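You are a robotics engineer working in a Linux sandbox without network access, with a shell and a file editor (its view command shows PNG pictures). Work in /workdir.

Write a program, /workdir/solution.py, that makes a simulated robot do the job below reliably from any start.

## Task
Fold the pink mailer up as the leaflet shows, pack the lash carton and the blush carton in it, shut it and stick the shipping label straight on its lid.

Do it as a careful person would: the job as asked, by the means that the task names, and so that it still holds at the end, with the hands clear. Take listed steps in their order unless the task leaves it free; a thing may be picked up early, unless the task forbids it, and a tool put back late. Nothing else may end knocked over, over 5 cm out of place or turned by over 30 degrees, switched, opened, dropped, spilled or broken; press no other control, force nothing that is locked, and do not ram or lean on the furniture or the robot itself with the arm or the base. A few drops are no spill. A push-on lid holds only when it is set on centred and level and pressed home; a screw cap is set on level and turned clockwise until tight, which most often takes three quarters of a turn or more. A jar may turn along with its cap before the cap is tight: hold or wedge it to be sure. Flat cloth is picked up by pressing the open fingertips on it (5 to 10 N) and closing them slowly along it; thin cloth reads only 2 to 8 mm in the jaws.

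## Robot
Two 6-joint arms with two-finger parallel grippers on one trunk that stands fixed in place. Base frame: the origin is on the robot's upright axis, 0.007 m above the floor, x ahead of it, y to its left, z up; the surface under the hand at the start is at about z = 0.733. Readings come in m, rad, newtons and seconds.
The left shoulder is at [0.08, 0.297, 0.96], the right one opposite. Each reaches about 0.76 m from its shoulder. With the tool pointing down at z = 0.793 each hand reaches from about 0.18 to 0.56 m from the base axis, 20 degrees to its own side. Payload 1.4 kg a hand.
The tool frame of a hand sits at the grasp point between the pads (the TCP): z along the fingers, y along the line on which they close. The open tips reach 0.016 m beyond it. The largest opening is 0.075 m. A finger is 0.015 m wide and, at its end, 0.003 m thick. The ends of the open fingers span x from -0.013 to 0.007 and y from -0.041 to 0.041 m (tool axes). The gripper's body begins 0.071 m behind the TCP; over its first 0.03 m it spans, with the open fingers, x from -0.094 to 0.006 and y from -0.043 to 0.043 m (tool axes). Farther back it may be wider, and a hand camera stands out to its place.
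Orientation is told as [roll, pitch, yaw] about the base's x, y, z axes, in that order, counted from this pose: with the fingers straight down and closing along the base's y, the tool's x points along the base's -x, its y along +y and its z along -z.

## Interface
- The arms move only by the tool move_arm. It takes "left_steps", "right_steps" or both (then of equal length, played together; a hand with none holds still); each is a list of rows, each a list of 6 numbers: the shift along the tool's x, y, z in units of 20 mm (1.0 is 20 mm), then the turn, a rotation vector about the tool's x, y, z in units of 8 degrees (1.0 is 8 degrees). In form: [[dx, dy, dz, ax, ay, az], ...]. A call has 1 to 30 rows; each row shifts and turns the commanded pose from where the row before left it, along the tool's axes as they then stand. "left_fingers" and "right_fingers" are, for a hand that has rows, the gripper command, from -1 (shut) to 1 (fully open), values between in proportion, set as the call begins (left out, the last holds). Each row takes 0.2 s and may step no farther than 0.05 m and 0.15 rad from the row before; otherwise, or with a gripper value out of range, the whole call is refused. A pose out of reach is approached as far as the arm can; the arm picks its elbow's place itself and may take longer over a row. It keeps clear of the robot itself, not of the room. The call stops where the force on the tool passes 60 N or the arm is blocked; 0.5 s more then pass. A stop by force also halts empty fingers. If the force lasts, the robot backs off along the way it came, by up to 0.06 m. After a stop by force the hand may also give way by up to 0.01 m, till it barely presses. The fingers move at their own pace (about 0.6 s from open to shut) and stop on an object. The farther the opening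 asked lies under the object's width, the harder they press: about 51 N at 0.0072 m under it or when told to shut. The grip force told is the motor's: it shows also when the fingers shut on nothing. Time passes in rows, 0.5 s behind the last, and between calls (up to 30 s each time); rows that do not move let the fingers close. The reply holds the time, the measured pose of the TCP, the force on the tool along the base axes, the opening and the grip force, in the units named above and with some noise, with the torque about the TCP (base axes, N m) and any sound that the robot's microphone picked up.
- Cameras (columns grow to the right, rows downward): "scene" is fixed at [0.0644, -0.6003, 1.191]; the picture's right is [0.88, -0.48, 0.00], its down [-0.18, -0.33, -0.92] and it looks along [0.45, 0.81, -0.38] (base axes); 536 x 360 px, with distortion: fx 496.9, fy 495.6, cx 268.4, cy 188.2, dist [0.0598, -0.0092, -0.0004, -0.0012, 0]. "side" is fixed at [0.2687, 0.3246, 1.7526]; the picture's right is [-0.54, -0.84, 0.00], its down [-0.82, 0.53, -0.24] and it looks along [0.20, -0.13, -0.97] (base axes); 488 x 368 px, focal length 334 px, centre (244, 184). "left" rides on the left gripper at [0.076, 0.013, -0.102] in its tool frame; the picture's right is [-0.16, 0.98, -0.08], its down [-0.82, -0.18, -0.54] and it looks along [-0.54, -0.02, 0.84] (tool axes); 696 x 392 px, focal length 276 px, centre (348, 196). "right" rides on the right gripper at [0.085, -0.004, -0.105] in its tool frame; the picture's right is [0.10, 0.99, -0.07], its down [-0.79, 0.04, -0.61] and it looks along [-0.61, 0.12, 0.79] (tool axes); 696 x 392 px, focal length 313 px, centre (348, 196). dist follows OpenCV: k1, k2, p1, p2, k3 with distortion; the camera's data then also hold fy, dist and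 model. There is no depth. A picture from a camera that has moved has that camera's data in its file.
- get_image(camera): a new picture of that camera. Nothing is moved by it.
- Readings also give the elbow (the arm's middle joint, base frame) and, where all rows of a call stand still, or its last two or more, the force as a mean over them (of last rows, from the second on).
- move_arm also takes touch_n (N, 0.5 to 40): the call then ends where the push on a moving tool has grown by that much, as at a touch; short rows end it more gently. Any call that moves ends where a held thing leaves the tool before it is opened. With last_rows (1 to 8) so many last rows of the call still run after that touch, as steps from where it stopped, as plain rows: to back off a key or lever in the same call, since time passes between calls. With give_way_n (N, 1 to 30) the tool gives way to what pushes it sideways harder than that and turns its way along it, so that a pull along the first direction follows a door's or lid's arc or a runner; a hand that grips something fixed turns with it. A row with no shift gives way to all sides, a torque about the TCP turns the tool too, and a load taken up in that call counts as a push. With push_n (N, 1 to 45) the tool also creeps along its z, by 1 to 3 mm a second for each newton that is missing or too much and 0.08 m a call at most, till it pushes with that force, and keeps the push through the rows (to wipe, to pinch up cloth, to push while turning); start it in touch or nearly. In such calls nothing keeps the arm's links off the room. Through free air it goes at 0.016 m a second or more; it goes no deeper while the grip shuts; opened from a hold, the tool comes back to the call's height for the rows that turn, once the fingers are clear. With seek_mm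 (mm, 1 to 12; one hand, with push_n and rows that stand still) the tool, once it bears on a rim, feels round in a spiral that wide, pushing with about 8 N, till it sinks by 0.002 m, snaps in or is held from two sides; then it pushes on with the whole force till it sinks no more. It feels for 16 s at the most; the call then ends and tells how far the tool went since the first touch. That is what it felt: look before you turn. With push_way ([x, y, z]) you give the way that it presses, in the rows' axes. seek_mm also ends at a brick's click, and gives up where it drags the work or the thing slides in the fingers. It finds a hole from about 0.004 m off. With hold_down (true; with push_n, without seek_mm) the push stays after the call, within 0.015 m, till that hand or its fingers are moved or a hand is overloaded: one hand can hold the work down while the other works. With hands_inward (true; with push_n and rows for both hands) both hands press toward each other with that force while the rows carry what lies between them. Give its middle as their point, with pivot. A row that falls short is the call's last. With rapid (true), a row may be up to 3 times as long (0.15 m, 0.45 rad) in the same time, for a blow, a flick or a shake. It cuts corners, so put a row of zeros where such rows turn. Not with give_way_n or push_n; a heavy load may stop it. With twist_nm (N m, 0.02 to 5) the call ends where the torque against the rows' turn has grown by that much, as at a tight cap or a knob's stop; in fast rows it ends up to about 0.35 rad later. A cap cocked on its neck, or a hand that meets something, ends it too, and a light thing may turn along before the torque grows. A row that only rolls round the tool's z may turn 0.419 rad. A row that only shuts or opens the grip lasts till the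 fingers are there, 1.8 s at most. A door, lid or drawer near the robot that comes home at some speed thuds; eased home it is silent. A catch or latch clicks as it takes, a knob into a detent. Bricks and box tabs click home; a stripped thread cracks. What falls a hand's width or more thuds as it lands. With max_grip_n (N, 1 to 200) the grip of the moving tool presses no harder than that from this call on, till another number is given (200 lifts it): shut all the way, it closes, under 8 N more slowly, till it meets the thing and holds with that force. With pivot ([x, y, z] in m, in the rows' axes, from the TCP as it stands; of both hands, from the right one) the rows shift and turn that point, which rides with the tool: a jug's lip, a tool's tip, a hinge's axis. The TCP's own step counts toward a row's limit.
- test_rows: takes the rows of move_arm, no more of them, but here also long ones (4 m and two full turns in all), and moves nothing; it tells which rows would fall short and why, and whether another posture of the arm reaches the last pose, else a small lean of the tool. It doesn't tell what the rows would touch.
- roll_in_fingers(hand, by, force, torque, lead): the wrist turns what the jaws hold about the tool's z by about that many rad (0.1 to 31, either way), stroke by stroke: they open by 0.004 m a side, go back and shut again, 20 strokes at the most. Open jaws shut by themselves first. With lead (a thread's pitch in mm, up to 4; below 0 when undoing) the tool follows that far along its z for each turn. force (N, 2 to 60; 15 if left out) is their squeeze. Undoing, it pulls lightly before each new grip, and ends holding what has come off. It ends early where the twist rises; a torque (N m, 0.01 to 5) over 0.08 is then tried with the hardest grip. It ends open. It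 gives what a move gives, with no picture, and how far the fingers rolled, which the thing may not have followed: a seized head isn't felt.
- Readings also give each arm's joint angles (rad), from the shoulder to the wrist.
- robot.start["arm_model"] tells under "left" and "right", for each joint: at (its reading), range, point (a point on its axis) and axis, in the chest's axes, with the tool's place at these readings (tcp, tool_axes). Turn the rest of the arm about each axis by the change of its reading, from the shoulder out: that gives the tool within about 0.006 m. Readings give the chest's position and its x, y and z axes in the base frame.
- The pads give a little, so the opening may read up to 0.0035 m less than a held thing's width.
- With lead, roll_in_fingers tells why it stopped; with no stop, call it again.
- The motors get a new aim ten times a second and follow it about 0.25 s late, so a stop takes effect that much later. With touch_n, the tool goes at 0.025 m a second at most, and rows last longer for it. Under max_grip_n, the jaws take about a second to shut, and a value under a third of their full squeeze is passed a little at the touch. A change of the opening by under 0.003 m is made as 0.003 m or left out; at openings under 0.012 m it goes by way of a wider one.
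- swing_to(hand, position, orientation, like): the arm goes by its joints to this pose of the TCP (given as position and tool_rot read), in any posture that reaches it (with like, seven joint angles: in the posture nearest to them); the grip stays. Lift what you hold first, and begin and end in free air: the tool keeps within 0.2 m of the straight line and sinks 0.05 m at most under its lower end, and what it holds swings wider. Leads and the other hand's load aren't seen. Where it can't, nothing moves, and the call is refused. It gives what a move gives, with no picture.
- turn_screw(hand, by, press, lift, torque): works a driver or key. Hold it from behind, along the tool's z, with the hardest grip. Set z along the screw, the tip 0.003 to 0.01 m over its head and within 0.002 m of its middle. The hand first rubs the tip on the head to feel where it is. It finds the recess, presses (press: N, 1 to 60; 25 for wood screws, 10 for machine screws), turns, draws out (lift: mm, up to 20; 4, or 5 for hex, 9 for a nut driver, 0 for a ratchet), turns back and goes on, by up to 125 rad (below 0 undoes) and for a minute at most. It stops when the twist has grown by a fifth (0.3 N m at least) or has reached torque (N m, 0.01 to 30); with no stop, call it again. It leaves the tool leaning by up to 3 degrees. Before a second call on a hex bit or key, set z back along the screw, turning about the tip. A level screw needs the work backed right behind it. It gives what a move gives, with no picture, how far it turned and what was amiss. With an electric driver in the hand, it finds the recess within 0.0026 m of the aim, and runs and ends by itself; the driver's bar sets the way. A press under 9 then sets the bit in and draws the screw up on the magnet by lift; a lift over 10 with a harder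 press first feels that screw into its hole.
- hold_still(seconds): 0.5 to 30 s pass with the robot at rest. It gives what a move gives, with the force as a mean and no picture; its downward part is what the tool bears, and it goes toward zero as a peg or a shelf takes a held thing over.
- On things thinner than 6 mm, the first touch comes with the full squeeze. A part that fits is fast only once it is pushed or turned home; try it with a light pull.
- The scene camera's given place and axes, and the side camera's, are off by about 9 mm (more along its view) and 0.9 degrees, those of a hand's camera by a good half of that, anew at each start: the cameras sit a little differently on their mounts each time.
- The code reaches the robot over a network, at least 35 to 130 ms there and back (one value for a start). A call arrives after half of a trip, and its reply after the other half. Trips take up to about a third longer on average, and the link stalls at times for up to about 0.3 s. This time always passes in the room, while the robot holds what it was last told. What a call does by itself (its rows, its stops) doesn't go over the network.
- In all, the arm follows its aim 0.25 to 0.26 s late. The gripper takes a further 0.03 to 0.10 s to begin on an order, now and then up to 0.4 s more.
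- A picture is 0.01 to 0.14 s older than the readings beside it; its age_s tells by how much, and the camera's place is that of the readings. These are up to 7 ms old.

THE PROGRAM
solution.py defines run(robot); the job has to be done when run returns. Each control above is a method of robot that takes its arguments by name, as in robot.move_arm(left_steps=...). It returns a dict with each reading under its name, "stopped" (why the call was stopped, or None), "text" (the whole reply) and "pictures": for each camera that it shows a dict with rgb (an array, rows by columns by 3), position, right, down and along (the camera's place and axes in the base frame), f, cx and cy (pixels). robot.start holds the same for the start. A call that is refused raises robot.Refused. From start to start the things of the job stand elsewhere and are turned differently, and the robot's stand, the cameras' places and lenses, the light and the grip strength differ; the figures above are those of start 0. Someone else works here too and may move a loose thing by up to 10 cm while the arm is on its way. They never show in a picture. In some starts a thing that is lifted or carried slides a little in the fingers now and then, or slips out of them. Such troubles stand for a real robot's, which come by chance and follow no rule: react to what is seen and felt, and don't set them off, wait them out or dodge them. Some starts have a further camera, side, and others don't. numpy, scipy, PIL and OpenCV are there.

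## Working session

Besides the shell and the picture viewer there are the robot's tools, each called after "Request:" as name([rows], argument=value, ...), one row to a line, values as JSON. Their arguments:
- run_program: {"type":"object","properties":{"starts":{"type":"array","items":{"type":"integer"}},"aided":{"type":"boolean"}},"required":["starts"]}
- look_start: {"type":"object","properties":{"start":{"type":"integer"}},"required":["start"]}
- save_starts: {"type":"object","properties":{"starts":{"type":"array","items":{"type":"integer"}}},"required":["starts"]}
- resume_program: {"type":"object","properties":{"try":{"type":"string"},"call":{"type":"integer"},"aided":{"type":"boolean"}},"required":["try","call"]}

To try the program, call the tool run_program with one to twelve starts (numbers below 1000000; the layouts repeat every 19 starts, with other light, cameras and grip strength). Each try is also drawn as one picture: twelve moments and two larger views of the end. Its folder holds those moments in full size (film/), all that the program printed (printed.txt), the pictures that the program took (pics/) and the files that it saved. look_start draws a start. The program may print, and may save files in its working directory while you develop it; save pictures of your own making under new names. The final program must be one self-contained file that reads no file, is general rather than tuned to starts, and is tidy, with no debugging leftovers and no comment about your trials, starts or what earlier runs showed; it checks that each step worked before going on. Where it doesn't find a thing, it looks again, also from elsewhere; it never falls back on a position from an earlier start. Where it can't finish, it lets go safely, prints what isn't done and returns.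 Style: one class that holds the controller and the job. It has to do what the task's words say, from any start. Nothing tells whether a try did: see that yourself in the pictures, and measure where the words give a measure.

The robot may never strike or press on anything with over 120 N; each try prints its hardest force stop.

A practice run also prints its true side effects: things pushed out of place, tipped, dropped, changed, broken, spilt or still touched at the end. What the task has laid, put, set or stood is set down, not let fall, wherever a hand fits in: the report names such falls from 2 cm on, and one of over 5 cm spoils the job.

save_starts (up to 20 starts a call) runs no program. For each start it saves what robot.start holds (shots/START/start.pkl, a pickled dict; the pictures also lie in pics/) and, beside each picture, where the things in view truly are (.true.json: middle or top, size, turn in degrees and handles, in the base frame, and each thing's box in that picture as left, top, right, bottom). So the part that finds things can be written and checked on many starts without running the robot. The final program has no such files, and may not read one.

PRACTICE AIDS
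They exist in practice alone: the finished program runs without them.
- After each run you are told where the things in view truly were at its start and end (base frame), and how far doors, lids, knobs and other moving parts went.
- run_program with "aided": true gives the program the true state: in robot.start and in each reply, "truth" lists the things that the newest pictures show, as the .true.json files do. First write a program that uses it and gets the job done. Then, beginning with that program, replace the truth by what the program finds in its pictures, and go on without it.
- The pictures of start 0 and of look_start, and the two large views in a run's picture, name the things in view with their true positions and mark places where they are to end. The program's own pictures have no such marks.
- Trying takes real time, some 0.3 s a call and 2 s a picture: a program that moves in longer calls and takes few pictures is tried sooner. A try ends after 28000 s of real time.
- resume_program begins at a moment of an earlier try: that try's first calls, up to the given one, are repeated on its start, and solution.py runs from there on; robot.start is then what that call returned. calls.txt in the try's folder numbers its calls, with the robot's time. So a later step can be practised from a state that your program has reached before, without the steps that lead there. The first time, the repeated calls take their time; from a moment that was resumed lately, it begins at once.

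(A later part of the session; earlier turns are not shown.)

```bash
cd /workdir && cat src/e_fold.py
```

```text
    # ---------------------------------------------------------------- path points on the mailer

    def near(self, hand, place, along, camera=(0, -1, 0), push=(0, 0, 0), pad=(0, 0, 0), on=BASE, at=None):
        """A path point in the mailer's frame, given for the left hand and mirrored for the right.

        pad leads from place to the middle of the jaws; on is a panel's frame that carries it all along.
        """
        mirror = np.diag([SIDE[hand], 1, 1])
        flip = mirror @ on[:3, :3]
        rot = aimed(flip @ along, flip @ camera)
        shift = rot[:, 1] * np.sign(rot[:, 1] @ flip @ pad) * np.linalg.norm(pad)
        at = None if at is None else mirror @ at
        return spot(self.box, mirror @ carry(on, place) + shift, rot, mirror @ push, at)

    def panel(self, name, **angles):
        """A panel's frame in the mailer's, with some creases at other angles; wing stands for the left wing."""
        return folded({**self.angles, **angles, "left wing": angles.get("wing", 0)})[name]

    def place_of(self, hand):
        """Where a hand's fingertips are in the mailer's frame, mirrored for the right hand."""
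        return carry(invert(self.box), self.tip(hand)[:3, 3]) * [SIDE[hand], 1, 1]

    def lag(self, hand):
        """How far a hand's fingertips are from their goal, along the base's axes."""
        return (self.tip(hand) - self.goal[hand][0])[:3, 3]

    def shifted(self, hand, by=(0, 0, 0)):
        """The path point, without a push, that lies by so much (mailer's axes, mirrored) from the hand's goal."""
        return pose(self.box[:3, :3] @ (np.array([SIDE[hand], 1, 1]) * by)) @ self.goal[hand][0], SLACK

    def rise(self, hand, height=110):
        """Path points that take the load off a hand and raise it clear of the walls."""
        return [self.shifted(hand), self.shifted(hand, (0, -10, max(0, height - self.place_of(hand)[2])))]

    def aside(self, hand):
        """A path point beside the tray from which the hand can go in clear of the open lid."""
        return self.near(hand, (-180, -50, 120), slant(40, 0), (-1, -0.4, 0))

    def let_go(self, hand, back, width=30):
        """Takes the load off a hand, opens it to width and draws it back."""
        if self.load[hand].any():
            self.go(hand, [self.shifted(hand)])
        self.go(hand, [self.shifted(hand)] * 2 + [self.shifted(hand, back)], width)

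    def grip(self, hand, force=200):
        """Shuts the jaws where they are; gives the width of what they hold."""
        for _ in range(3):
            self.go(hand, [self.goal[hand]] * (2 if force > 50 else 4), 0, squeeze=force)
            if self.reading[hand + "_finger_force"] > 1.2:
                break
        return self.opening(hand)

    def grip_card(self, hand, name):
        """Shuts the jaws and makes sure that they hold card."""
        require(1 < self.grip(hand) < 12, f"the {hand} hand missed the {name}")

    # ---------------------------------------------------------------- the front and back walls

    def on_floor(self, y, z, press=0):
        """A path point for the right hand over the middle line of the mailer's floor."""
        return self.near("right", (0, y, z), slant(32, 2), slant(90, -192), (0, 0, -press))

    def hold_floor(self, y):
        """Presses the mailer's floor on the table with the right hand's shut fingers."""
        self.go("right", [self.on_floor(y, z) for z in (60, 10, 4)] + [self.on_floor(y, 4, 25)], 0, speed=200); status(self, "hold", "right")

    def round_ear(self, y, pitch, radius, angle, lean, inward=0, lift=0, pad=0, z=0):
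        """A path point for the left hand on an arc about the crease of a left ear whose wall lies flat."""
        c, s = np.cos(angle * DEG), np.sin(angle * DEG)
        return self.near("left", (-95 - radius * c, y, z + radius * s), slant(lean, 0) + [0, pitch, 0],
                         push=(inward * c + lift * s, 0, lift * c - inward * s), pad=(pad, 0, 0))

    def prise_ear(self, y, push):
        """Runs the shut fingers along the table against a flat ear's edge and bends it up, so that it stays ajar."""
        arc = partial(self.round_ear, y, 0)
        self.go("left", [arc(EAR + 8, 0, 3, z=z) for z in (60, 8)], 0, speed=200)
        path = [arc(EAR + off, 0, 3, inward, lift)
                for off, inward, lift in ((8, 0, -4), (8, 0, -4), (4, 3, -4), (0, push + 0.5, -4), (0, push, -1))]
        path += [arc(EAR, angle, 3 - 0.4 * angle, push, 1.6 * min(1, angle / 13))
                 for angle in 46 * np.array([0, 0.1, 0.25, 0.5, 0.75, 1])]
        self.go("left", path, speed=100); status(self, "V", "left")
        self.go("left", [arc(EAR + 2, 40, -10), arc(EAR + 20, 30, 5)], 0)

    def pinch_ear(self, y, pitch):
        """Gets a finger under an ear that is ajar and pinches it; tells whether it is in the jaws."""
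        arc = partial(self.round_ear, y, pitch, pad=15)
        self.go("left", [arc(EAR + 20, 16, 35), arc(EAR + 12, 0, 48, z=10)], 30); status(self, "before", "left")
        self.go("left", [arc(EAR - 10, 0, 48, 1, z=9)], speed=60); status(self, "in", "left")
        self.go("left", [arc(EAR - 14, 28, 48, 2, 1), arc(EAR - 26, 42, 48, 1, 1)], speed=80); status(self, "under", "left")
        self.go("left", [arc(EAR - 26, 42, 48, pad=0)], 0, speed=40, squeeze=200); status(self, "grip", "left")
        return self.opening("left") > 1

    def take_ear(self, wall, pitch):
        """Pinches a wall's left ear; gives a function for path points that swing the wall."""
        way = PANELS[wall][1][1]
        for push in (5.8, 7, 8, 7):
            self.prise_ear(82 * way, push)
            if self.pinch_ear(90 * way, pitch):
                break
            self.let_go("left", (-40, 0, 50))
            self.locate(["left"], {f"left {wall} ear": 0})
        else:
            raise RuntimeError(f"the {wall} wall's ear could not be pinched")
        grasp = invert(self.box) @ self.tip("left")

        def point(angle, push=(0, 0, 0), back=0):
            tip = folded({wall: angle})[wall] @ grasp @ pose((0, 0, -back))
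            return spot(self.box, tip[:3, 3], tip[:3, :3], push)

        return point

    def on_front_wall(self, hand, angle, push=(0, 0, 0), back=0, lift=0, x=-45, lean=30, draw=1 / 3, at=None):
        """The path point at which a hand has the front wall between its jaws."""
        along = slant(90, 90 - lean)
        return self.near(hand, (x, -82.5, CARD / 2) - back * along, along, (-1, 0, 0), push,
                         on=pose((0, -lift * draw, lift)) @ folded({"front": angle})["front"], at=at)

    def on_wing(self, wall, lid=0, push=(0, 0, 0), depth=0, lift=0, tilt=0, dip=30, rake=11, gap=0, at=None):
        """The path point at which the left hand has the lid's wing in its jaws; the floor tilts on its front edge."""
        frame = pose((0, -56.5 - lift / 3, lift), turn(0, tilt * DEG)) @ pose((0, 56.5, 0))
        frame = frame @ folded({"back": wall - tilt, "lid": lid})["lid"]
        along = turn(1, rake * DEG) @ slant(90, -dip)
        place = (-96, 184, CARD / 2) + depth * along
        return self.near("left", place, along, push=push, pad=(0, 0, gap / 2), on=frame, at=at)

    def bend_back_wall(self, target):
        """Bends the back wall up a little by its left ear, and draws the blank by that ear to a pose."""
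        self.hold_floor(30)
        ear = self.take_ear("back", -0.2)
        self.go("left", [ear(15, (0, -0.5, 2)), ear(35, (0, -1, 1.5)), ear(58, (0, -1, 1)), ear(58, (0, 0, -3))]); status(self, 58, "left"); snap(self, "l")
        self.go("left", [ear(30, (0, 0, -1))])

        self.go("right", [self.on_floor(30, 4), self.on_floor(30, 60)], speed=200); status(self, "free", "left")
        self.box = target
        self.move(speed=120, left=[ear(30)], right=[self.on_floor(-36, 60)])
        trim = self.trim["left"]
        self.settle("left", within=3); status(self, "drawn", "left")
        self.hold_floor(-36)
        self.trim["left"] = trim
        self.go("left", [ear(30, back=back) for back in (0, 0, 0, 50)], 26); status(self, "off", "left")

    def raise_front_wall(self):
        """Pulls the front wall up by its left ear and takes it over with the right hand."""
        if not self.load["right"].any():
            self.hold_floor(-36)
        ear, wall = self.take_ear("front", 0.45), partial(self.on_front_wall, "right")
        self.go("left", [ear(15, (0, 0.5, 2)), ear(32, (0, 1, 1.5)), ear(52, (0, 1, 1)), ear(52, (0, 0, -3))]); status(self, 50, "left")
        self.go("right", self.rise("right", 80) + [wall(56, back=66)], 31, speed=200); status(self, "over", "left")
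        self.go("right", [wall(50, back=55), wall(50)], speed=60); snap(self, "f")
        self.grip_card("right", "front wall"); status(self, "pinch", "right")
        self.go("left", [ear(50, back=back) for back in (0, 0, 0, 50)], 26); status(self, "off", "left")

    def take_front_wall(self, hand, point):
        """Pinches the front wall once it stands up; point gives the hand's path points for how far back it is."""
        self.go(hand, [self.aside(hand), point(back=66)], 42, speed=200)
        self.go(hand, [point()])
        self.grip_card(hand, "front wall"); status(self, "grip", hand)

    def leave_front_wall(self, hand):
        """Lets go of the front wall and takes the hand aside."""
        self.let_go(hand, (-30, 0, 55), 34)
        self.go(hand, [self.aside(hand)], speed=200)

    def crease_front_wall(self):
        """Bends the front wall well beyond upright with the right hand, so that it stays up."""
        def wall(angle, press=0):
            return self.on_front_wall("right", angle, (0, 0, -press), at=(-30, -15, 0))

        self.move(right=[wall(70, 6)] + [wall(130, 6)] * 4, left=[self.shifted("left", (-30, 0, 20))]); status(self, "bent", "right"); snap(self, "r t")
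        self.go("right", [wall(90, 2), wall(64)])

    def take_wing(self):
        """Swings the blank up on a left finger under the lid's wing, and pinches that wing.

        The right hand has the front wall meanwhile.
        """
        def low(x, y, z):
            return self.near("left", (x, y, z), slant(53, 5), pad=(0, 0, 36))

        wall = partial(self.on_front_wall, "right")
        self.box = self.box @ pose((0, -30, 0))
        if self.angles["back"] > 38:
            way = [self.on_wing(self.angles["back"], self.angles["lid"], depth=depth, dip=10, rake=22)
                   for depth in (-70, 0)]
            swing = []
        else:
            way = [low(-190, 170, 70), low(-175, 185, 14), low(-96, 190, 14)]
            swing = [(46, 5, 8, 36, -4, 27, 24, 0), (50, 10, 22, 55, 10, 22, 6, 0),
                     (54, 15, 37, 74, 22, 15, 6, 15), (56, 15, 48, 90, 30, 11, 6, 15)]
        self.move(fingers={"left": 72}, speed=200, right=[wall(46)],
                  left=[self.shifted("left", (-20, 0, 40))] + way[:-1]); status(self, "by", "left")
        self.go("left", way[-1:], speed=100); status(self, "in", "left")
        for front, lift, tilt, angle, dip, rake, gap, away in swing:
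            self.box, pull = self.box @ pose((0, away, 0)), 1.3 * slant(180 + angle, 90)
            self.move(fingers={"left": gap + 3}, left=[self.on_wing(angle, 0, pull, 0, lift, tilt, dip, rake, gap)],
                      right=[wall(front, 0.3 * pull, lift=lift)]); status(self, "swung", "left", "right")
        self.grip_card("left", "lid's wing"); status(self, "lid", "left", "right")

    def crease_back_wall(self):
        """Bends the back wall well beyond upright between the hands on the wing and on the front wall."""
        wall = partial(self.on_front_wall, "right")
        depth = self.place_of("left")[0] + 96 + self.place_of("right")[0] + 45

        def bend(*steps):
            left, right = [], []
            for front, lift, tilt, angle, lid, pull, press in steps:
                if lift:
                    at = (-25, 20, 70 + lift + 1.5 * tilt)
                    right.append(wall(front, (0, pull, press), lift=lift, at=at))
                else:
                    at = carry(folded({"back": angle})["back"], (-70, 112, 0))
                    right.append(wall(front, (0, pull, -3), at=(-70, -56.5, 0)))
                left.append(self.on_wing(angle, lid, (0, -pull, -press), depth, lift, tilt, at=at))
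            self.move(left=left, right=right); status(self, f"bend {steps[-1][3:]}", "left", "right"); snap(self, "l")

        # The wall is bent first in the air and then against the table, and held there till it sinks no more.
        bend((62, 25, 30, 96, 0, 4.5, 2.5), (66, 38, 10, 104, 0, 5.5, 3.5), (60, 48, -14, 126, -4, 10, 6))
        bend((60, 12, 0, 140, -14, 11, 7))
        bend((60, 0, 0, 142, -22, 8, 13), (62, 0, 0, 142, -42, 4, 18))
        bend((62, 0, 0, 148, -50, 2, 28))
        for _ in range(7):
            height = self.lag("left")[2]
            self.wait(7); status(self, "held", "left", "right")
            if height - 1.5 < self.lag("left")[2] < -10:
                break
        bend((62, 0, 0, 135, -45, 0, 7), (62, 0, 0, 100, -26, 0.5, 0))
        self.go("left", [self.on_wing(94, -24, depth=depth - out) for out in (0, 0, 60)], 40); status(self, "off", "left")

    # ---------------------------------------------------------------- the sides

    def holding(self, hand, angle, press=0, lift=0, back=0):
        """The path point at which a hand holds the mailer by its front wall."""
        x, lean, short = (-32, 44, 24) if hand in self.rolled else (-40, 40, 6)
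        tip, push = self.on_front_wall(hand, angle, (0, 0, -press), back + short, lift, x, lean, 0, (-25, -48, 0))
        return self.held @ invert(self.box) @ tip, push

    def upright(self):
        """The angle at which the front wall is held; leaning in, it would be in the way of the first inner wall."""
        return 89.5 if self.rolled else 86.5

    def hold_front_wall(self, hand, target=None):
        """Pinches the front wall, takes the mailer to a pose and presses it on the table with that wall upright."""
        angle, self.held = self.angles["front"], self.box
        point = partial(self.holding, hand)
        self.take_front_wall(hand, partial(point, angle))
        if target is not None:
            up, self.box, self.held = point(angle - 5, lift=8), target, target
            self.go(hand, [up] + [point(angle - 5, lift=8)] * 2)

            # A wrist that the mailer has twisted on the way takes a new grip.
            if np.linalg.norm(to_rotvec((invert(self.goal[hand][0]) @ self.tip(hand))[:3, :3])) > 0.07:
                self.go(hand, [point(angle)], speed=80); status(self, "twisted", hand)
                self.go(hand, [point(angle)] * 2, 14)
                self.grip_card(hand, "front wall")
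        self.go(hand, [point(angle, 2), point(self.upright(), HOLD)], speed=80); status(self, "hold", hand)
        require(self.opening(hand) > 1, "the front wall slipped out of the jaws")
        self.angles["front"] = self.upright()

    def fold_ear(self, hand, wall, berth):
        """Goes round an ear's end, giving it an extra berth, and sweeps it in far enough to spring back square."""
        way, name = PANELS[wall][1][1], f"left {wall} ear"

        # At four angles of the ear: the angle of its wall, the fingers' lean and heading, and the camera's heading.
        keys = {"back": ((self.angles[wall], 46, -10, -72), (88, 49, 50, -42), (88, 48, 84, -97), (85, 51, 87, -87)),
                "front": ((self.angles[wall], 45, 50, -150), (86, 45, 35, -140), (84, 40, 18, -128), (80, 34, 5, -120))}

        def point(angle, pull=0, gap=4, up=0, radius=39):
            tilt, lean, heading, camera = (np.interp(angle, (0, 55, 95, 140), values) for values in zip(*keys[wall]))
            frame = folded({wall: tilt, name: angle})[name]
            place = carry(frame, (-95 - radius, way * (76 + 7 * way), -gap)) + [0, 0, up]
            return self.near(hand, place, slant(lean, heading), slant(90, camera), frame[:3, :3] @ [pull / 4, 0, pull])

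        start, gap = min(40, self.angles[f"{hand} {wall} ear"]), 19 + 5 * way + berth
        self.go(hand, [point(0, 0, 23 + 18 * way, 60, 90), point(min(0, start), 0, gap, 6, 72)], 0, speed=200); status(self, "round", hand)
        self.go(hand, [point(start, 0, gap, 4)], speed=100); status(self, "at", hand)
        self.go(hand, [point(angle, 0.6 + angle / 50) for angle in (15, 35, 55, 75, 95)], speed=100); status(self, 90, hand)
        self.go(hand, [point(120, 2.8)] + [point(150, 3.2)] * 3, speed=100); status(self, 140, hand); snap(self, "t")
        self.go(hand, [point(125, 1), point(100, up=8), point(75, up=14), point(60, gap=14, up=16)]); status(self, "off", hand)
        self.go(hand, [self.shifted(hand, (-70, 0, 30))])

    def straighten_back_wall(self, hand):
        """Pulls the back wall upright by the ear that is folded in."""
        frame = folded({"left back ear": self.angles[hand + " back ear"]})["left back ear"]
        ear, along = carry(frame, (-128, 88, CARD / 2)), unit((0.1, -1, -0.6))

        def point(wall, back=0, push=(0, 0, 0)):
            return self.near(hand, ear - back * along, along, (0, 0, 1), push, on=self.panel("back", back=wall))

        self.go(hand, [point(self.angles["back"], back) for back in (60, 45, 0)], 34, speed=200); status(self, "astride", hand)
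        self.grip(hand, 10)
        self.go(hand, [point(100, 0, (0, -0.7, -2))] * 3); status(self, "pulled", hand)
        self.go(hand, [point(96, back) for back in (0, 0, 60)], 34)

    def lift_side(self, hand):
        """Takes a side's strip between the jaws while the other hand lifts the mailer, and bends it up at its foot."""
        def low(x, z):
            return self.near(hand, (x, -12, z), slant(50, 0) + [0, 0.6, 0], pad=(0, 0, 33))

        def point(outer, ridge, lift=0, pull=0, gap=0, back=0):
            frame, along = strip_frame(outer, ridge), unit((1, 0.6, 0))
            return self.near(hand, (-205, -12, CARD / 2) - back * along, along,
                             push=frame[:3, :3] @ [-pull, 0, lift], pad=(0, 0, gap / 2), on=frame)

        other = OTHER[hand]
        lifted = partial(self.holding, other, 90 if self.rolled else 44, 0)
        self.go(hand, [low(-255, 80), low(-250, 10)], 66, speed=200); status(self, "by", hand)
        self.go(other, [lifted(42)])
        self.go(other, [lifted(42 - np.clip(self.lag(other)[2], -12, 0))]); status(self, "lifted", other); snap(self, "F")
        require(self.opening(other) > 1, "the front wall slipped out of the jaws")
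        self.go(hand, [low(-200, 10)], speed=100); status(self, "at", hand)
        self.go(other, [lifted(0), self.holding(other, self.upright(), HOLD)], speed=80)

        self.go(hand, [point(10, 28, 1, 1, 50), point(16, 24, 2, 1, 20), point(22, 18, 3, 1)], 0, squeeze=200); status(self, "pinch", hand, other)
        self.go(hand, [point(*angles, 3.5, 1.5) for angles in [(36, 10), (55, 5), (75, 3)] + [(92, 3)] * 3]); status(self, "up", hand, other); snap(self, "f")
        self.go(hand, [point(70, 0, 1), point(50, 0)])
        self.go(hand, [point(50, 0, back=back) for back in (0, 0, 45)], 30); status(self, "off", hand, other)

    def roll_side(self, hand):
        """Stands a side's outer wall up and bends the strip over the ears, so that it ends between the open jaws."""
        def point(outer, ridge, radius, lean, pull=0, gap=0, z=-3, inward=0):
            frame = strip_frame(outer, ridge)
            return self.near(hand, carry(frame, (-168 - radius, -12, z)), slant(lean, 0) + [0, 0.55, 0],
                             push=frame[:3, :3] @ [0, 0, pull] + [inward, 0, 0], pad=(-gap / 2, 0, 0))

        def over(angle, *more, **options):
            return point(angle, max(100, ridge), 38, 15 + 0.6 * (90 - angle), *more, **options)

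        outer, ridge = self.angles[f"{hand} outer"], self.angles[f"{hand} top"] + self.angles[f"{hand} inner"]
        if ridge > 75:
            # A strip that is bent already is taken from above.
            self.go(hand, [over(outer, 0, 62, z) for z in (-60, -20, -3)], 62); status(self, "astride", hand)
            path = [over(angle, 1, 42, inward=(angle - outer) / 10) for angle in np.linspace(outer, 92, 6)]
            self.go(hand, path, 48, speed=60); status(self, "up", hand)
            return
        self.go(hand, [point(outer, ridge, 85, 40, z=-22), point(outer, ridge, 33, 46, z=-18)], 0); status(self, "under", hand)
        self.go(hand, [point(angle, ridge + 4, 33, 46 - (angle - 55) * 0.75, (angle - 45) / 25)
                       for angle in (62, 76, 90)]); status(self, "up", hand); snap(self, "f")
        self.go(hand, [point(90, ridge + 12, 37, 18, 1.8, gap) for gap in (10, 37, 64)], 64); status(self, "open", hand)
        self.go(hand, [point(90, max(angle, ridge + 12), 42, 18, 4, 64) for angle in (30, 55)]); status(self, 55, hand)
        self.go(hand, [point(90, angle, 38, 8, 4, 58) for angle in (80, 105)], 58); status(self, 105, hand); snap(self, "f")

    def lock_side(self, hand, from_above=False):
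        """Squeezes a side's inner wall against the outer one and presses its tabs into the floor's slots."""
        def astride(z, gap, press, y=2, pitch=0.7, lean=0):
            return self.near(hand, (-100 + gap / 2, y, z), (lean, pitch, -1), push=(0, 0, -press),
                             at=(-95, -30, 66) if press > 8 else None)

        def palm(z, press, lean=0):
            return astride(z, 4, press, 24, 0.9, lean)

        if from_above:
            self.go(hand, [astride(90, 24, 0, -25), astride(18, 24, 0, -2)], 44)
        else:
            for gap, z, press in ((48, 39, 5), (38, 26, 5), (29, 17, 1)):
                self.go(hand, [astride(z, gap, press, 12 - gap / 2, 0.8 - gap / 200)], gap, squeeze=200); status(self, gap, hand)
        require(self.lag(hand)[2] < 22, "the jaws did not get astride the side wall")

        # Rocking lifts the tabs over the floor while the jaws shut.
        rocking = [astride(18, 24 - 14 * share, -1, -2, 0.66, 0.13 * np.sin(np.pi * share))
                   for share in np.linspace(-0.2, 1.1, 14).clip(0, 1)]
        for squeeze in (24, 36, 200, 200):
            if self.opening(hand) > 9.6:
                self.go(hand, rocking, 0, squeeze=squeeze); status(self, f"soft {squeeze}", hand)

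        # With the jaws just loose, the palm presses on the ridge; canting them wedges tabs off the slots' edges.
        for press, cant in ((14, 0), (16, 0.2), (26, 0.24)):
            if self.clicked or not 6 < self.opening(hand) < 13:
                break
            for width in (14.5, 10.5):
                self.go(hand, [self.shifted(hand)] * 2 + [palm(21, 0)], width, squeeze=200); status(self, f"palm {width}", hand)
            if cant:
                self.go(hand, [palm(19, 0, -cant)]); status(self, "canted", hand)
            self.go(hand, [palm(17, press, min(0, lean)) for lean in np.arange(-cant, 0.03, 0.02)]); status(self, f"pressed {press}", hand)
        self.let_go(hand, (0, -40, 85), 40)

    def press_ridge(self, hand):
        """Presses the tabs of a rolled side home with the fingertips."""
        def point(z, press=0):
            return self.near(hand, (-89, -8, z), (0.08, 0.45, -1), (-1, 0, 0), (0, 0, -press))

        self.go(hand, [self.aside(hand), point(90), point(74)], 0, speed=200)
        for press in (6, 15, 25):
            self.go(hand, [point(66, press)] * 2); status(self, press, hand)
        self.go(hand, [point(68), point(100), self.aside(hand)], speed=200); status(self, "off")
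```

```bash
cd /workdir && ls runs | tail -30 | tr '\n' ' '; ls runs/143_start1040; cat mk.py q.sh; tail -60 runs/143_start1040/out.txt | cut -c1-220
```

```text
138_start1036 138_start1039 138_start1040 139_start1007 139_start1013 139_start1027 139_start1032 139_start1035 139_start1036 139_start1040 139_start1041 139_start1042 139_start1043 139_start1044 139_start1045 140_start1044 141_start1044 142_start1044 143_start1035 143_start1036 143_start1040 143_start1041 143_start1042 143_start1044 143_start1046 143_start1047 143_start1048 143_start1049 143_start1050 143_start1051 calls.txt
film.png
out.txt
printed.txt
solution.py
state_141_walls.pkl
state_232_rside.pkl
state_311_lside.pkl
state_437_packed.pkl
state_53_cal.pkl
state_85_placed.pkl
# mk.py run call : make a kept state for any call of a run
import sys,pickle,glob,numpy as np
run='runs/'+sys.argv[1]; n=int(sys.argv[2])
L=pickle.load(open(run+'/log.pkl','rb'))
fs=[f for f in sorted(glob.glob(run+'/state_*.pkl'),key=lambda f:int(f.split('state_')[1].split('_')[0])) if int(f.split('state_')[1].split('_')[0])<n]
first=open(run+'/out.txt').readline()
_,tag,d=pickle.load(open(fs[-1] if fs else first.split()[1],'rb'))
for name,k,r,st in L:
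    if r.get('n',0)<=n and st:
        d.update({a:b for a,b in pickle.loads(st).items() if b is not None}); has='load' in pickle.loads(st)
        if 'left_position' in r: d['reading']={k:v for k,v in r.items() if k!='pictures'}
if not has: d['load']={h:(g[1]*[[0,0,1],[1,1,0]] if g[1][0,2]<-12 else g[1]) for h,g in d['goal'].items()}
pickle.dump((n,sys.argv[3] if len(sys.argv)>3 else tag,d),open(f'{run}/state_{n}_mid.pkl','wb')); print(d['reading']['time'],d['load'])
#!/bin/bash
# q.sh run pattern [width]
grep -E "$2" runs/$1/out.txt | sed -E 's/(lbe|lfe|liw|low|lwt|rbe|rfe|riw|row|rwt)=[-0-9]+ //g; s/ +/ /g' | cut -c1-${3:-150}
[289 434.1] palm 14.5 l[2 1 3] F[ 1 -1 -0] w14.9 box[0 1 0] -1 bw=88 fw=90 lbe=90 lfe=90 liw=103 low=90 lwt=76 rbe=90 riw=91 row=90 rwt=88
[290 435.6] palm 10.5 l[3 1 3] F[ 0 -1 0] w10.9 box[0 1 0] -1 bw=88 fw=90 lbe=90 lfe=90 liw=102 low=90 lwt=77 rbe=90 riw=91 row=90 rwt=88
   ! 291 437.0 ['heard: click, click']
[291 437.0] pressed 14 l[ 8 -7 -5] F[-1 0 10] w10.9 box[0 1 0] -1 bw=89 fw=90 lbe=90 lfe=90 liw=98 low=90 lwt=82 rbe=90 riw=91 row=90 rwt=88
[298 442.4] seen 2% li-19 box[ 1 -1 0] -1 bw=89 fw=90 lbe=90 lfe=90 liw=97 llw=3 low=90 lwt=82 l=-39 rbe=90 rfe=90 riw=91 row=90 rwt=88
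[300 449.4] 6 l[ 2 -6 3] F[-0 -2 8] w0.0 box[ 1 -1 0] -1 bw=89 fw=90 liw=96 llw=3 low=90 lwt=84 l=-39 rbe=90 riw=91 row=90 rwt=88
[301 450.7] 15 l[ 5 -5 2] F[-1 -4 19] w0.0 box[ 1 -1 0] -1 bw=89 fw=90 liw=95 llw=3 low=90 lwt=85 l=-39 rbe=90 riw=91 row=90 rwt=88
[302 452.0] 25 l[ 7 -8 -3] F[-1 -1 24] w0.0 box[ 1 -1 0] -1 bw=89 fw=90 liw=94 llw=3 low=90 lwt=86 l=-39 rbe=90 riw=91 row=90 rwt=88
[303 455.5] off box[ 1 -1 0] -1 bw=89 fw=90 liw=94 llw=3 low=90 lwt=86 rbe=90 riw=91 row=90 rwt=88
[311 461.9] seen 2% box[-1 2 0] -0 bw=89 fw=90 lbe=90 lfe=90 liw=94 llw=3 low=90 lwt=86 l=-39 rbe=90 rfe=90 riw=91 row=90 rwt=88
== state 311 lside
    lash [-423.   19.    8.] -62 0    blush [-344.  224.    8.] -133 0    shipping [295. 106.  75.] 42 0
[320 475.9] over (18, np.float64(-19.224015998840333)) l[ 0 -1 -1] F[ 2 -3 1] w70.0 box[-1 -1 0] -0 fw=90 lbe=90 liw=94 llw=3 low=90 lwt=86 l=-39 row=90 rwt=88
     g 46.2 45.199999999999996 3.5
[344 502.7] grip l[ 1 -3 -3] F[-0 1 0] w45.2 box[-1 -1 0] -0 bw=89 fw=90 lbe=90 liw=94 low=90 lwt=86 l=-39 row=90 rwt=88
[345 503.7] up l[ 3 -4 -7] F[ 0 -0 -2] w45.2 box[-1 -1 0] -0 fw=90 lbe=90 liw=94 llw=3 low=90 lwt=86 l=-39 row=90 rwt=88
[352 515.3] down l[ 0 -1 -1] F[-2 -1 0] w45.2 box[-1 -1 0] -0 bw=89 fw=90 lbe=90 liw=94 llw=3 low=90 lwt=86 l=-39 row=90 rwt=88
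lash [25.   0.   2.7] 0 [95.7 46.2] -4.3
    lash [23.  2. 11.] 180 0    blush [-344.  224.    8.] -133 0    shipping [295. 106.  75.] 42 0
[361 529.0] over (42, np.float64(7.717188835144043)) l[ 1 -1 -1] F[ 0 -3 0] w74.9 box[-1 -1 0] -0 bw=89 fw=90 lbe=90 llw=3 l=-39 row=90 rwt=88
     g 49.2 48.800000000000004 3.8
[382 553.0] grip l[ 1 -1 1] F[-0 0 0] w48.8 box[-1 -1 0] -0 bw=89 fw=90 lbe=90 llw=3 l=-39 row=90 rwt=88
[383 554.1] up l[ 1 -4 -10] F[-1 2 -1] w48.8 box[-1 -1 0] -0 bw=89 fw=90 lbe=90 llw=3 l=-39 row=90 rwt=88
[388 559.8] down l[ 2 -3 -2] F[ 1 -0 2] w48.8 box[-1 -1 0] -0 bw=89 fw=90 lbe=90 llw=3 l=-39 row=90 rwt=88
lash [23.5  0.   2.7] 0 [95.7 46.2] -0.5
    lash [23.  2. 11.] 180 0    blush [-419.  136.    8.] -159 0    shipping [295. 106.  75.] 42 0
[398 574.3] over (18, np.float64(7.207046127319336)) l[0 0 0] F[ 0 -4 1] w74.9 box[-1 -0 0] -1 bw=89 fw=90 lbe=90 llw=3 l=-39 row=90 rwt=88
     g 48.7 48.800000000000004 4.2
[419 597.3] grip l[-1 0 -2] F[-1 -0 0] w48.8 box[-1 -0 0] -1 bw=89 fw=90 lbe=90 llw=3 l=-39 row=90 rwt=88
[420 598.4] up l[ 0 -4 -9] F[-1 1 -1] w48.8 box[-1 -0 0] -1 bw=89 fw=90 lbe=90 llw=3 l=-39 row=90 rwt=88
[427 609.2] down l[ 0 -2 -2] F[ 0 -1 0] w48.8 box[-1 -0 0] -0 bw=89 fw=90 lbe=90 liw=94 llw=3 low=90 lwt=86 l=-39 row=90 rwt=88
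lash [30.  -0.   2.7] 0 [95.7 46.2] -3.7
blush [-45.   -0.    2.7] 0 [50.2 48.7] -5.4
    lash [28.  3. 11.] -179 0    blush [-46.   1.  11.] 91 0    shipping [295. 106.  75.] 42 0
[437 618.3] seen 3% box[-1 2 0] -0 bw=89 fw=90 lbe=90 lfe=90 liw=94 llw=3 low=90 lwt=86 l=-39 rbe=90 rfe=90 riw=91 row=90 rwt=88
== state 437 packed
[440 624.8] grip r[0 0 1] F[ 1 -1 1] w2.6 box[-1 -0 0] -1 bw=89 fw=90 liw=94 llw=3 low=90 lwt=86 rbe=90 riw=91 row=90 rwt=88
[442 627.5] hold r[ 2 -2 4] F[ 1 -2 15] w2.6 box[ 1 -6 0] -0 bw=89 fw=90 liw=94 llw=3 lwt=86 l=-39 rbe=90 riw=91 row=90 rwt=88
[447 628.4] seen 3% box[-0 1 0] 7 bw=89 fw=90 lbe=90 lfe=90 liw=94 llw=3 low=90 lwt=86 l=-39 rbe=90 rfe=90 riw=91 row=90 rwt=88
[448 633.6] astride l[-3 0 6] F[-2 7 0] w44.2 box[-0 2 0] -1 bw=89 fw=90 liw=94 low=90 lwt=86 l=-43 rbe=90 riw=91 row=90 rwt=88 BENT{'l': 16}
TROUBLE grip_card:1331 <turn_wing:1677 <bend_flaps:2143 the left hand missed the lid's wing
[462 648.2] seen 3% box[-1 -0 0] -0 bw=89 fw=90 lbe=90 lfe=90 liw=94 low=90 lwt=86 l=-42 rbe=90 rfe=90 riw=91 row=90 rwt=89 BENT{'l': 8}
[465 656.0] grip r[0 0 1] F[-0 -0 1] w2.6 box[-1 -0 0] -0 bw=89 fw=90 liw=94 low=90 lwt=86 rbe=90 riw=91 row=90 rwt=89
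[467 658.6] hold r[3 0 4] F[ 1 -2 16] w2.6 box[ 2 -4 0] 0 bw=89 fw=90 liw=94 low=90 lwt=86 rbe=90 riw=91 row=90 rwt=89
[472 659.5] seen 3% box[ 0 -0 0] -1 bw=89 fw=90 lbe=90 lfe=90 liw=94 low=90 lwt=86 l=-42 rbe=90 rfe=90 riw=91 row=90 rwt=89
[473 664.5] astride l[-2 -2 5] F[-1 7 2] w43.6 box[ 0 -0 0] -1 bw=90 fw=90 liw=94 low=90 lwt=86 l=-47 rbe=90 riw=91 row=90 rwt=89 BENT{'l': 18}
TROUBLE grip_card:1331 <turn_wing:1677 <bend_flaps:2143 the left hand missed the lid's wing
[487 679.0] seen 3% box[-1 -0 0] -0 bw=90 fw=90 lbe=90 lfe=90 liw=94 low=90 lwt=86 l=-42 rbe=90 rfe=90 riw=91 row=90 rwt=89 BENT{'l': 10}
[490 687.0] grip r[ 0 -1 1] F[ 1 -0 1] w2.6 box[-1 -0 0] -0 bw=90 fw=90 liw=94 lwt=86 l=-42 rbe=90 riw=91 row=90 rwt=89
[492 689.5] hold r[3 0 5] F[ 0 0 16] w2.6 box[ 1 -5 0] -0 bw=90 fw=90 liw=94 low=90 lwt=86 rbe=90 riw=91 row=90 rwt=89
[497 690.3] seen 3% box[ 0 -0 0] -1 bw=90 fw=90 lbe=90 lfe=90 liw=94 low=90 lwt=86 l=-42 rbe=90 rfe=90 riw=91 row=90 rwt=89
[498 695.2] astride l[-2 2 6] F[-2 8 1] w44.6 box[1 0 0] -1 bw=90 fw=90 liw=94 llw=-3 low=90 lwt=86 l=-48 rbe=90 riw=91 row=90 rwt=89 BENT{'l': 17}
TROUBLE grip_card:1331 <turn_wing:1677 <bend_flaps:2143 the left hand missed the lid's wing
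[512 709.5] seen 3% box[-2 -0 0] -0 bw=90 fw=90 lbe=90 lfe=90 liw=94 low=90 lwt=86 l=-42 rbe=90 rfe=90 riw=85 row=90 rwt=94 BENT{'l': 9}
[515 717.7] grip r[-1 -1 1] F[ 2 -1 1] w2.6 box[-1 -1 0] -1 bw=90 fw=90 liw=94 lwt=86 l=-42 rbe=90 riw=85 row=90 rwt=94
[517 720.3] hold r[ 1 -3 4] F[ 5 -4 16] w2.6 box[ 2 -6 0] -0 bw=90 fw=91 liw=94 lwt=86 l=-42 rbe=90 riw=85 row=90 rwt=94
[522 721.1] seen 3% box[-0 -1 0] -0 bw=90 fw=91 lbe=90 lfe=90 liw=94 low=90 lwt=86 l=-42 rbe=90 rfe=90 riw=85 row=90 rwt=94
[523 726.1] astride l[-5 0 5] F[-1 -5 1] w44.2 box[-0 -1 0] -1 bw=90 fw=91 liw=94 low=90 lwt=86 l=-47 rbe=90 riw=85 row=90 rwt=94 BENT{'l': 17}
TROUBLE grip_card:1331 <turn_wing:1677 <bend_flaps:2143 the left hand missed the lid's wing
FAILED wing1
```

```bash
cd /workdir && for r in runs/143_* runs/139_* runs/138_*; do echo "$r"; awk '/state .* packed/{f=1} f' $r/out.txt | grep -E "astride|upright|turned" | sed -E 's/(lbe|lfe|liw|low|lwt|rbe|rfe|riw|row|rwt|bw|fw)=[-0-9]+ ?//g; s/box\[[^]]*\] [-0-9]+//; s/ +/ /g' | head -2 | cut -c1-110; done; cat runs/143_start1040/printed.txt; sed -n 444,462p runs/143_start1040/calls.txt | cut -c1-200
```

```text
runs/143_start1035
[427 585.9] astride l[-2 -3 3] F[-1 3 -0] w44.4 llw=6 l=-35 BENT{'l': 11}
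[429 590.1] upright l[ 2 -4 -1] F[-2 3 -0] w2.2 llw=28 l=10 BENT{'l': 4}
runs/143_start1036
[484 626.9] astride l[-3 1 -1] F[ 1 -5 -0] w44.1 llw=8 l=-28 BENT{'l': 7}
[486 630.4] upright l[ 1 -3 -2] F[-1 3 -1] w2.3 llw=28 l=12 
runs/143_start1040
[448 633.6] astride l[-3 0 6] F[-2 7 0] w44.2 l=-43 BENT{'l': 16}
[473 664.5] astride l[-2 -2 5] F[-1 7 2] w43.6 l=-47 BENT{'l': 18}
runs/143_start1041
[425 599.4] astride l[-2 0 2] F[-1 6 0] w44.2 llw=4 l=-35 BENT{'l': 14}
[427 603.3] upright l[ 0 -1 -1] F[-1 4 2] w2.2 tilt1 llw=30 l=9 BENT{'l': 5}
runs/143_start1042
[421 587.7] astride l[-1 0 2] F[ 0 -9 -1] w44.5 llw=7 l=-36 BENT{'l': 11}
[423 591.6] upright l[ 1 -4 -2] F[-1 3 -0] w2.1 llw=28 l=11 BENT{'l': 4}
runs/143_start1044
[444 604.9] astride l[ 0 -1 2] F[-0 2 1] w44.3 llw=4 l=-35 BENT{'l': 10}
[446 608.7] upright l[ 4 -1 2] F[-2 3 2] w2.1 llw=30 l=10 BENT{'l': 3}
runs/143_start1046
[453 627.4] astride l[0 2 3] F[-1 5 -1] w44.4 llw=6 l=-37 BENT{'l': 12}
[455 631.5] upright l[ 3 -2 -1] F[-3 4 -1] w2.1 llw=29 l=9 BENT{'l': 4}
runs/143_start1047
[468 612.7] astride l[0 1 1] F[-1 9 0] w44.2 llw=5 l=-37 BENT{'l': 11}
[470 616.5] upright l[ 1 -3 0] F[-3 4 -1] w2.2 llw=30 l=9 BENT{'l': 3}
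runs/143_start1048
[440 626.0] astride l[-1 1 2] F[ 0 -10 0] w44.5 llw=6 l=-36 BENT{'l': 10}
[442 630.2] upright l[ 1 -2 1] F[-2 2 1] w2.3 llw=28 l=11 BENT{'l': 3}
runs/143_start1049
[408 583.1] astride l[-1 1 2] F[-1 6 0] w44.4 llw=6 l=-36 BENT{'l': 14}
[410 587.3] upright l[ 1 -2 -1] F[-3 3 -1] w2.1 llw=30 l=10 BENT{'l': 5}
runs/143_start1050
[467 618.9] astride l[-3 1 2] F[-1 4 0] w44.6 llw=7 l=-35 BENT{'l': 10}
[469 623.0] upright l[-3 -5 -3] F[-3 3 -1] w2.2 llw=32 BENT{'l': 3}
runs/143_start1051
[459 639.7] astride l[ 1 1 -2] F[-0 9 -1] w44.2 llw=3 l=-37 BENT{'l': 13}
[461 643.8] upright l[ 3 -2 1] F[-2 4 -2] w2.1 llw=28 l=10 BENT{'l': 5}
runs/139_start1007
[447 635.0] astride l[-1 0 2] F[ 2 -8 -0] w44.3 llw=5 l=-38 BENT{'l': 16}
[449 638.9] upright l[ 2 -2 4] F[-3 4 -1] w2.2 tilt1 llw=29 l=9 BENT{'l': 8}
runs/139_start1013
[445 601.0] astride l[-1 0 3] F[-0 6 0] w43.5 llw=7 l=-36 BENT{'l': 10}
[447 604.9] upright l[ 1 -4 4] F[-5 1 3] w1.9 llw=30 l=11 BENT{'l': 2}
runs/139_start1027
[482 655.8] astride l[-2 0 3] F[ 0 -8 -0] w43.9 llw=5 l=-34 BENT{'l': 10}
[484 659.7] upright l[ 0 -4 -1] F[-2 3 1] w2.0 llw=28 l=11 BENT{'l': 2}
runs/139_start1032
[463 612.2] astride l[-1 3 3] F[ 0 -9 -1] w44.4 llw=4 l=-37 BENT{'l': 12}
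[465 616.2] upright l[ 4 -1 5] F[-3 2 0] w2.1 llw=30 l=10 BENT{'l': 5}
runs/139_start1035
[426 588.0] astride l[1 2 0] F[ -1 -10 -0] w44.0 llw=6 l=-35 BENT{'l': 10}
[428 591.6] upright l[ 6 -3 -2] F[ 0 3 -1] w2.2 llw=27 l=11 BENT{'l': 2}
runs/139_start1036
[410 552.3] astride l[-5 0 0] F[ 1 -0 2] w43.7 llw=7 l=-27 BENT{'l': 7}
[412 555.6] upright l[ 1 -3 -2] F[-1 4 -1] w2.3 llw=29 l=12 
runs/139_start1040
[416 593.5] astride l[-2 2 0] F[-1 9 0] w44.2 llw=4 l=-38 BENT{'l': 15}
[418 597.7] upright l[ 2 -7 -7] F[ 0 5 -3] w2.0 tilt1 llw=27 l=8 BENT{'l': 7}
runs/139_start1041
[421 598.5] astride l[-2 1 1] F[ 1 -7 -0] w44.5 llw=4 l=-34 BENT{'l': 14}
[423 602.4] upright l[1 0 2] F[-2 4 -0] w2.2 llw=30 l=10 BENT{'l': 5}
runs/139_start1042
[433 602.3] astride l[-3 -3 -2] F[ 0 -6 0] w44.3 llw=6 l=-36 BENT{'l': 11}
[435 606.4] upright l[ 0 -3 -4] F[-2 5 -0] w2.1 llw=29 l=10 BENT{'l': 4}
runs/139_start1043
[406 542.6] astride l[-1 2 3] F[-0 7 -1] w43.5 llw=7 l=-37 BENT{'l': 13}
[408 546.7] upright l[-1 -4 -2] F[-4 3 -1] w2.1 tilt1 llw=30 l=8 BENT{'l': 6}
runs/139_start1044
[429 592.0] astride l[4 1 1] F[-0 10 -1] w44.0 llw=4 l=-35 BENT{'l': 10}
[431 595.8] upright l[ 4 -1 5] F[-2 2 1] w2.1 llw=28 l=12 BENT{'l': 3}
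runs/139_start1045
[387 568.3] astride l[-1 0 3] F[-2 6 0] w44.5 llw=7 l=-36 BENT{'l': 15}
[389 572.4] upright l[ 1 -4 1] F[-2 4 -0] w2.0 llw=28 l=10 BENT{'l': 7}
runs/138_start1027
[450 618.9] astride l[-2 1 3] F[-0 7 0] w43.9 llw=5 l=-36 BENT{'l': 12}
[452 622.7] upright l[ 1 -4 -2] F[-2 4 -2] w2.0 llw=29 l=10 BENT{'l': 4}
runs/138_start1032
[454 594.5] astride l[ 0 -1 -1] F[-1 11 -1] w44.4 llw=4 l=-36 BENT{'l': 12}
[456 598.4] upright l[ 2 -3 5] F[-4 3 1] w2.1 llw=30 l=10 BENT{'l': 5}
runs/138_start1035
[424 582.0] astride l[-2 0 2] F[ 0 -6 -1] w44.0 llw=6 l=-35 BENT{'l': 10}
[426 585.8] upright l[ 2 -4 0] F[-1 2 0] w2.2 llw=28 l=11 BENT{'l': 3}
runs/138_start1036
[429 570.2] astride l[-3 1 1] F[-1 0 2] w44.5 llw=5 l=-27 BENT{'l': 7}
[431 573.7] upright l[ 2 -3 -1] F[-0 3 -1] w2.3 llw=29 l=12 
runs/138_start1039
[396 555.9] astride l[-1 4 2] F[ 1 -9 -0] w44.2 llw=5 l=-37 BENT{'l': 17}
[398 560.0] upright l[ 2 -1 4] F[-2 6 -1] w2.2 llw=30 l=10 BENT{'l': 8}
runs/138_start1040
[445 626.3] astride l[-2 4 3] F[-1 8 0] w43.6 llw=6 l=-38 BENT{'l': 15}
[447 630.1] upright l[ 3 -6 -7] F[ 0 5 -3] w2.0 tilt1 llw=28 l=7 BENT{'l': 7}
Trouble while folding the left wing: the left hand missed the lid's wing.
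Trouble while folding the left wing: the left hand missed the lid's wing.
Trouble while folding the left wing: the left hand missed the lid's wing.
Trouble while folding the left wing: the left hand missed the lid's wing.
444 628.5 s get_image
445 628.7 s get_image
446 628.9 s get_image
447 629.1 s get_image
448 633.6 s move_arm
449 634.8 s move_arm
450 636.3 s move_arm
451 637.4 s move_arm
452 638.4 s move_arm
453 640.6 s move_arm
454 642.2 s move_arm
455 643.3 s move_arm
456 644.5 s move_arm
457 647.2 s move_arm
458 648.2 s move_arm
459 648.4 s get_image
460 648.6 s get_image
461 648.8 s get_image
462 649.0 s get_image
```

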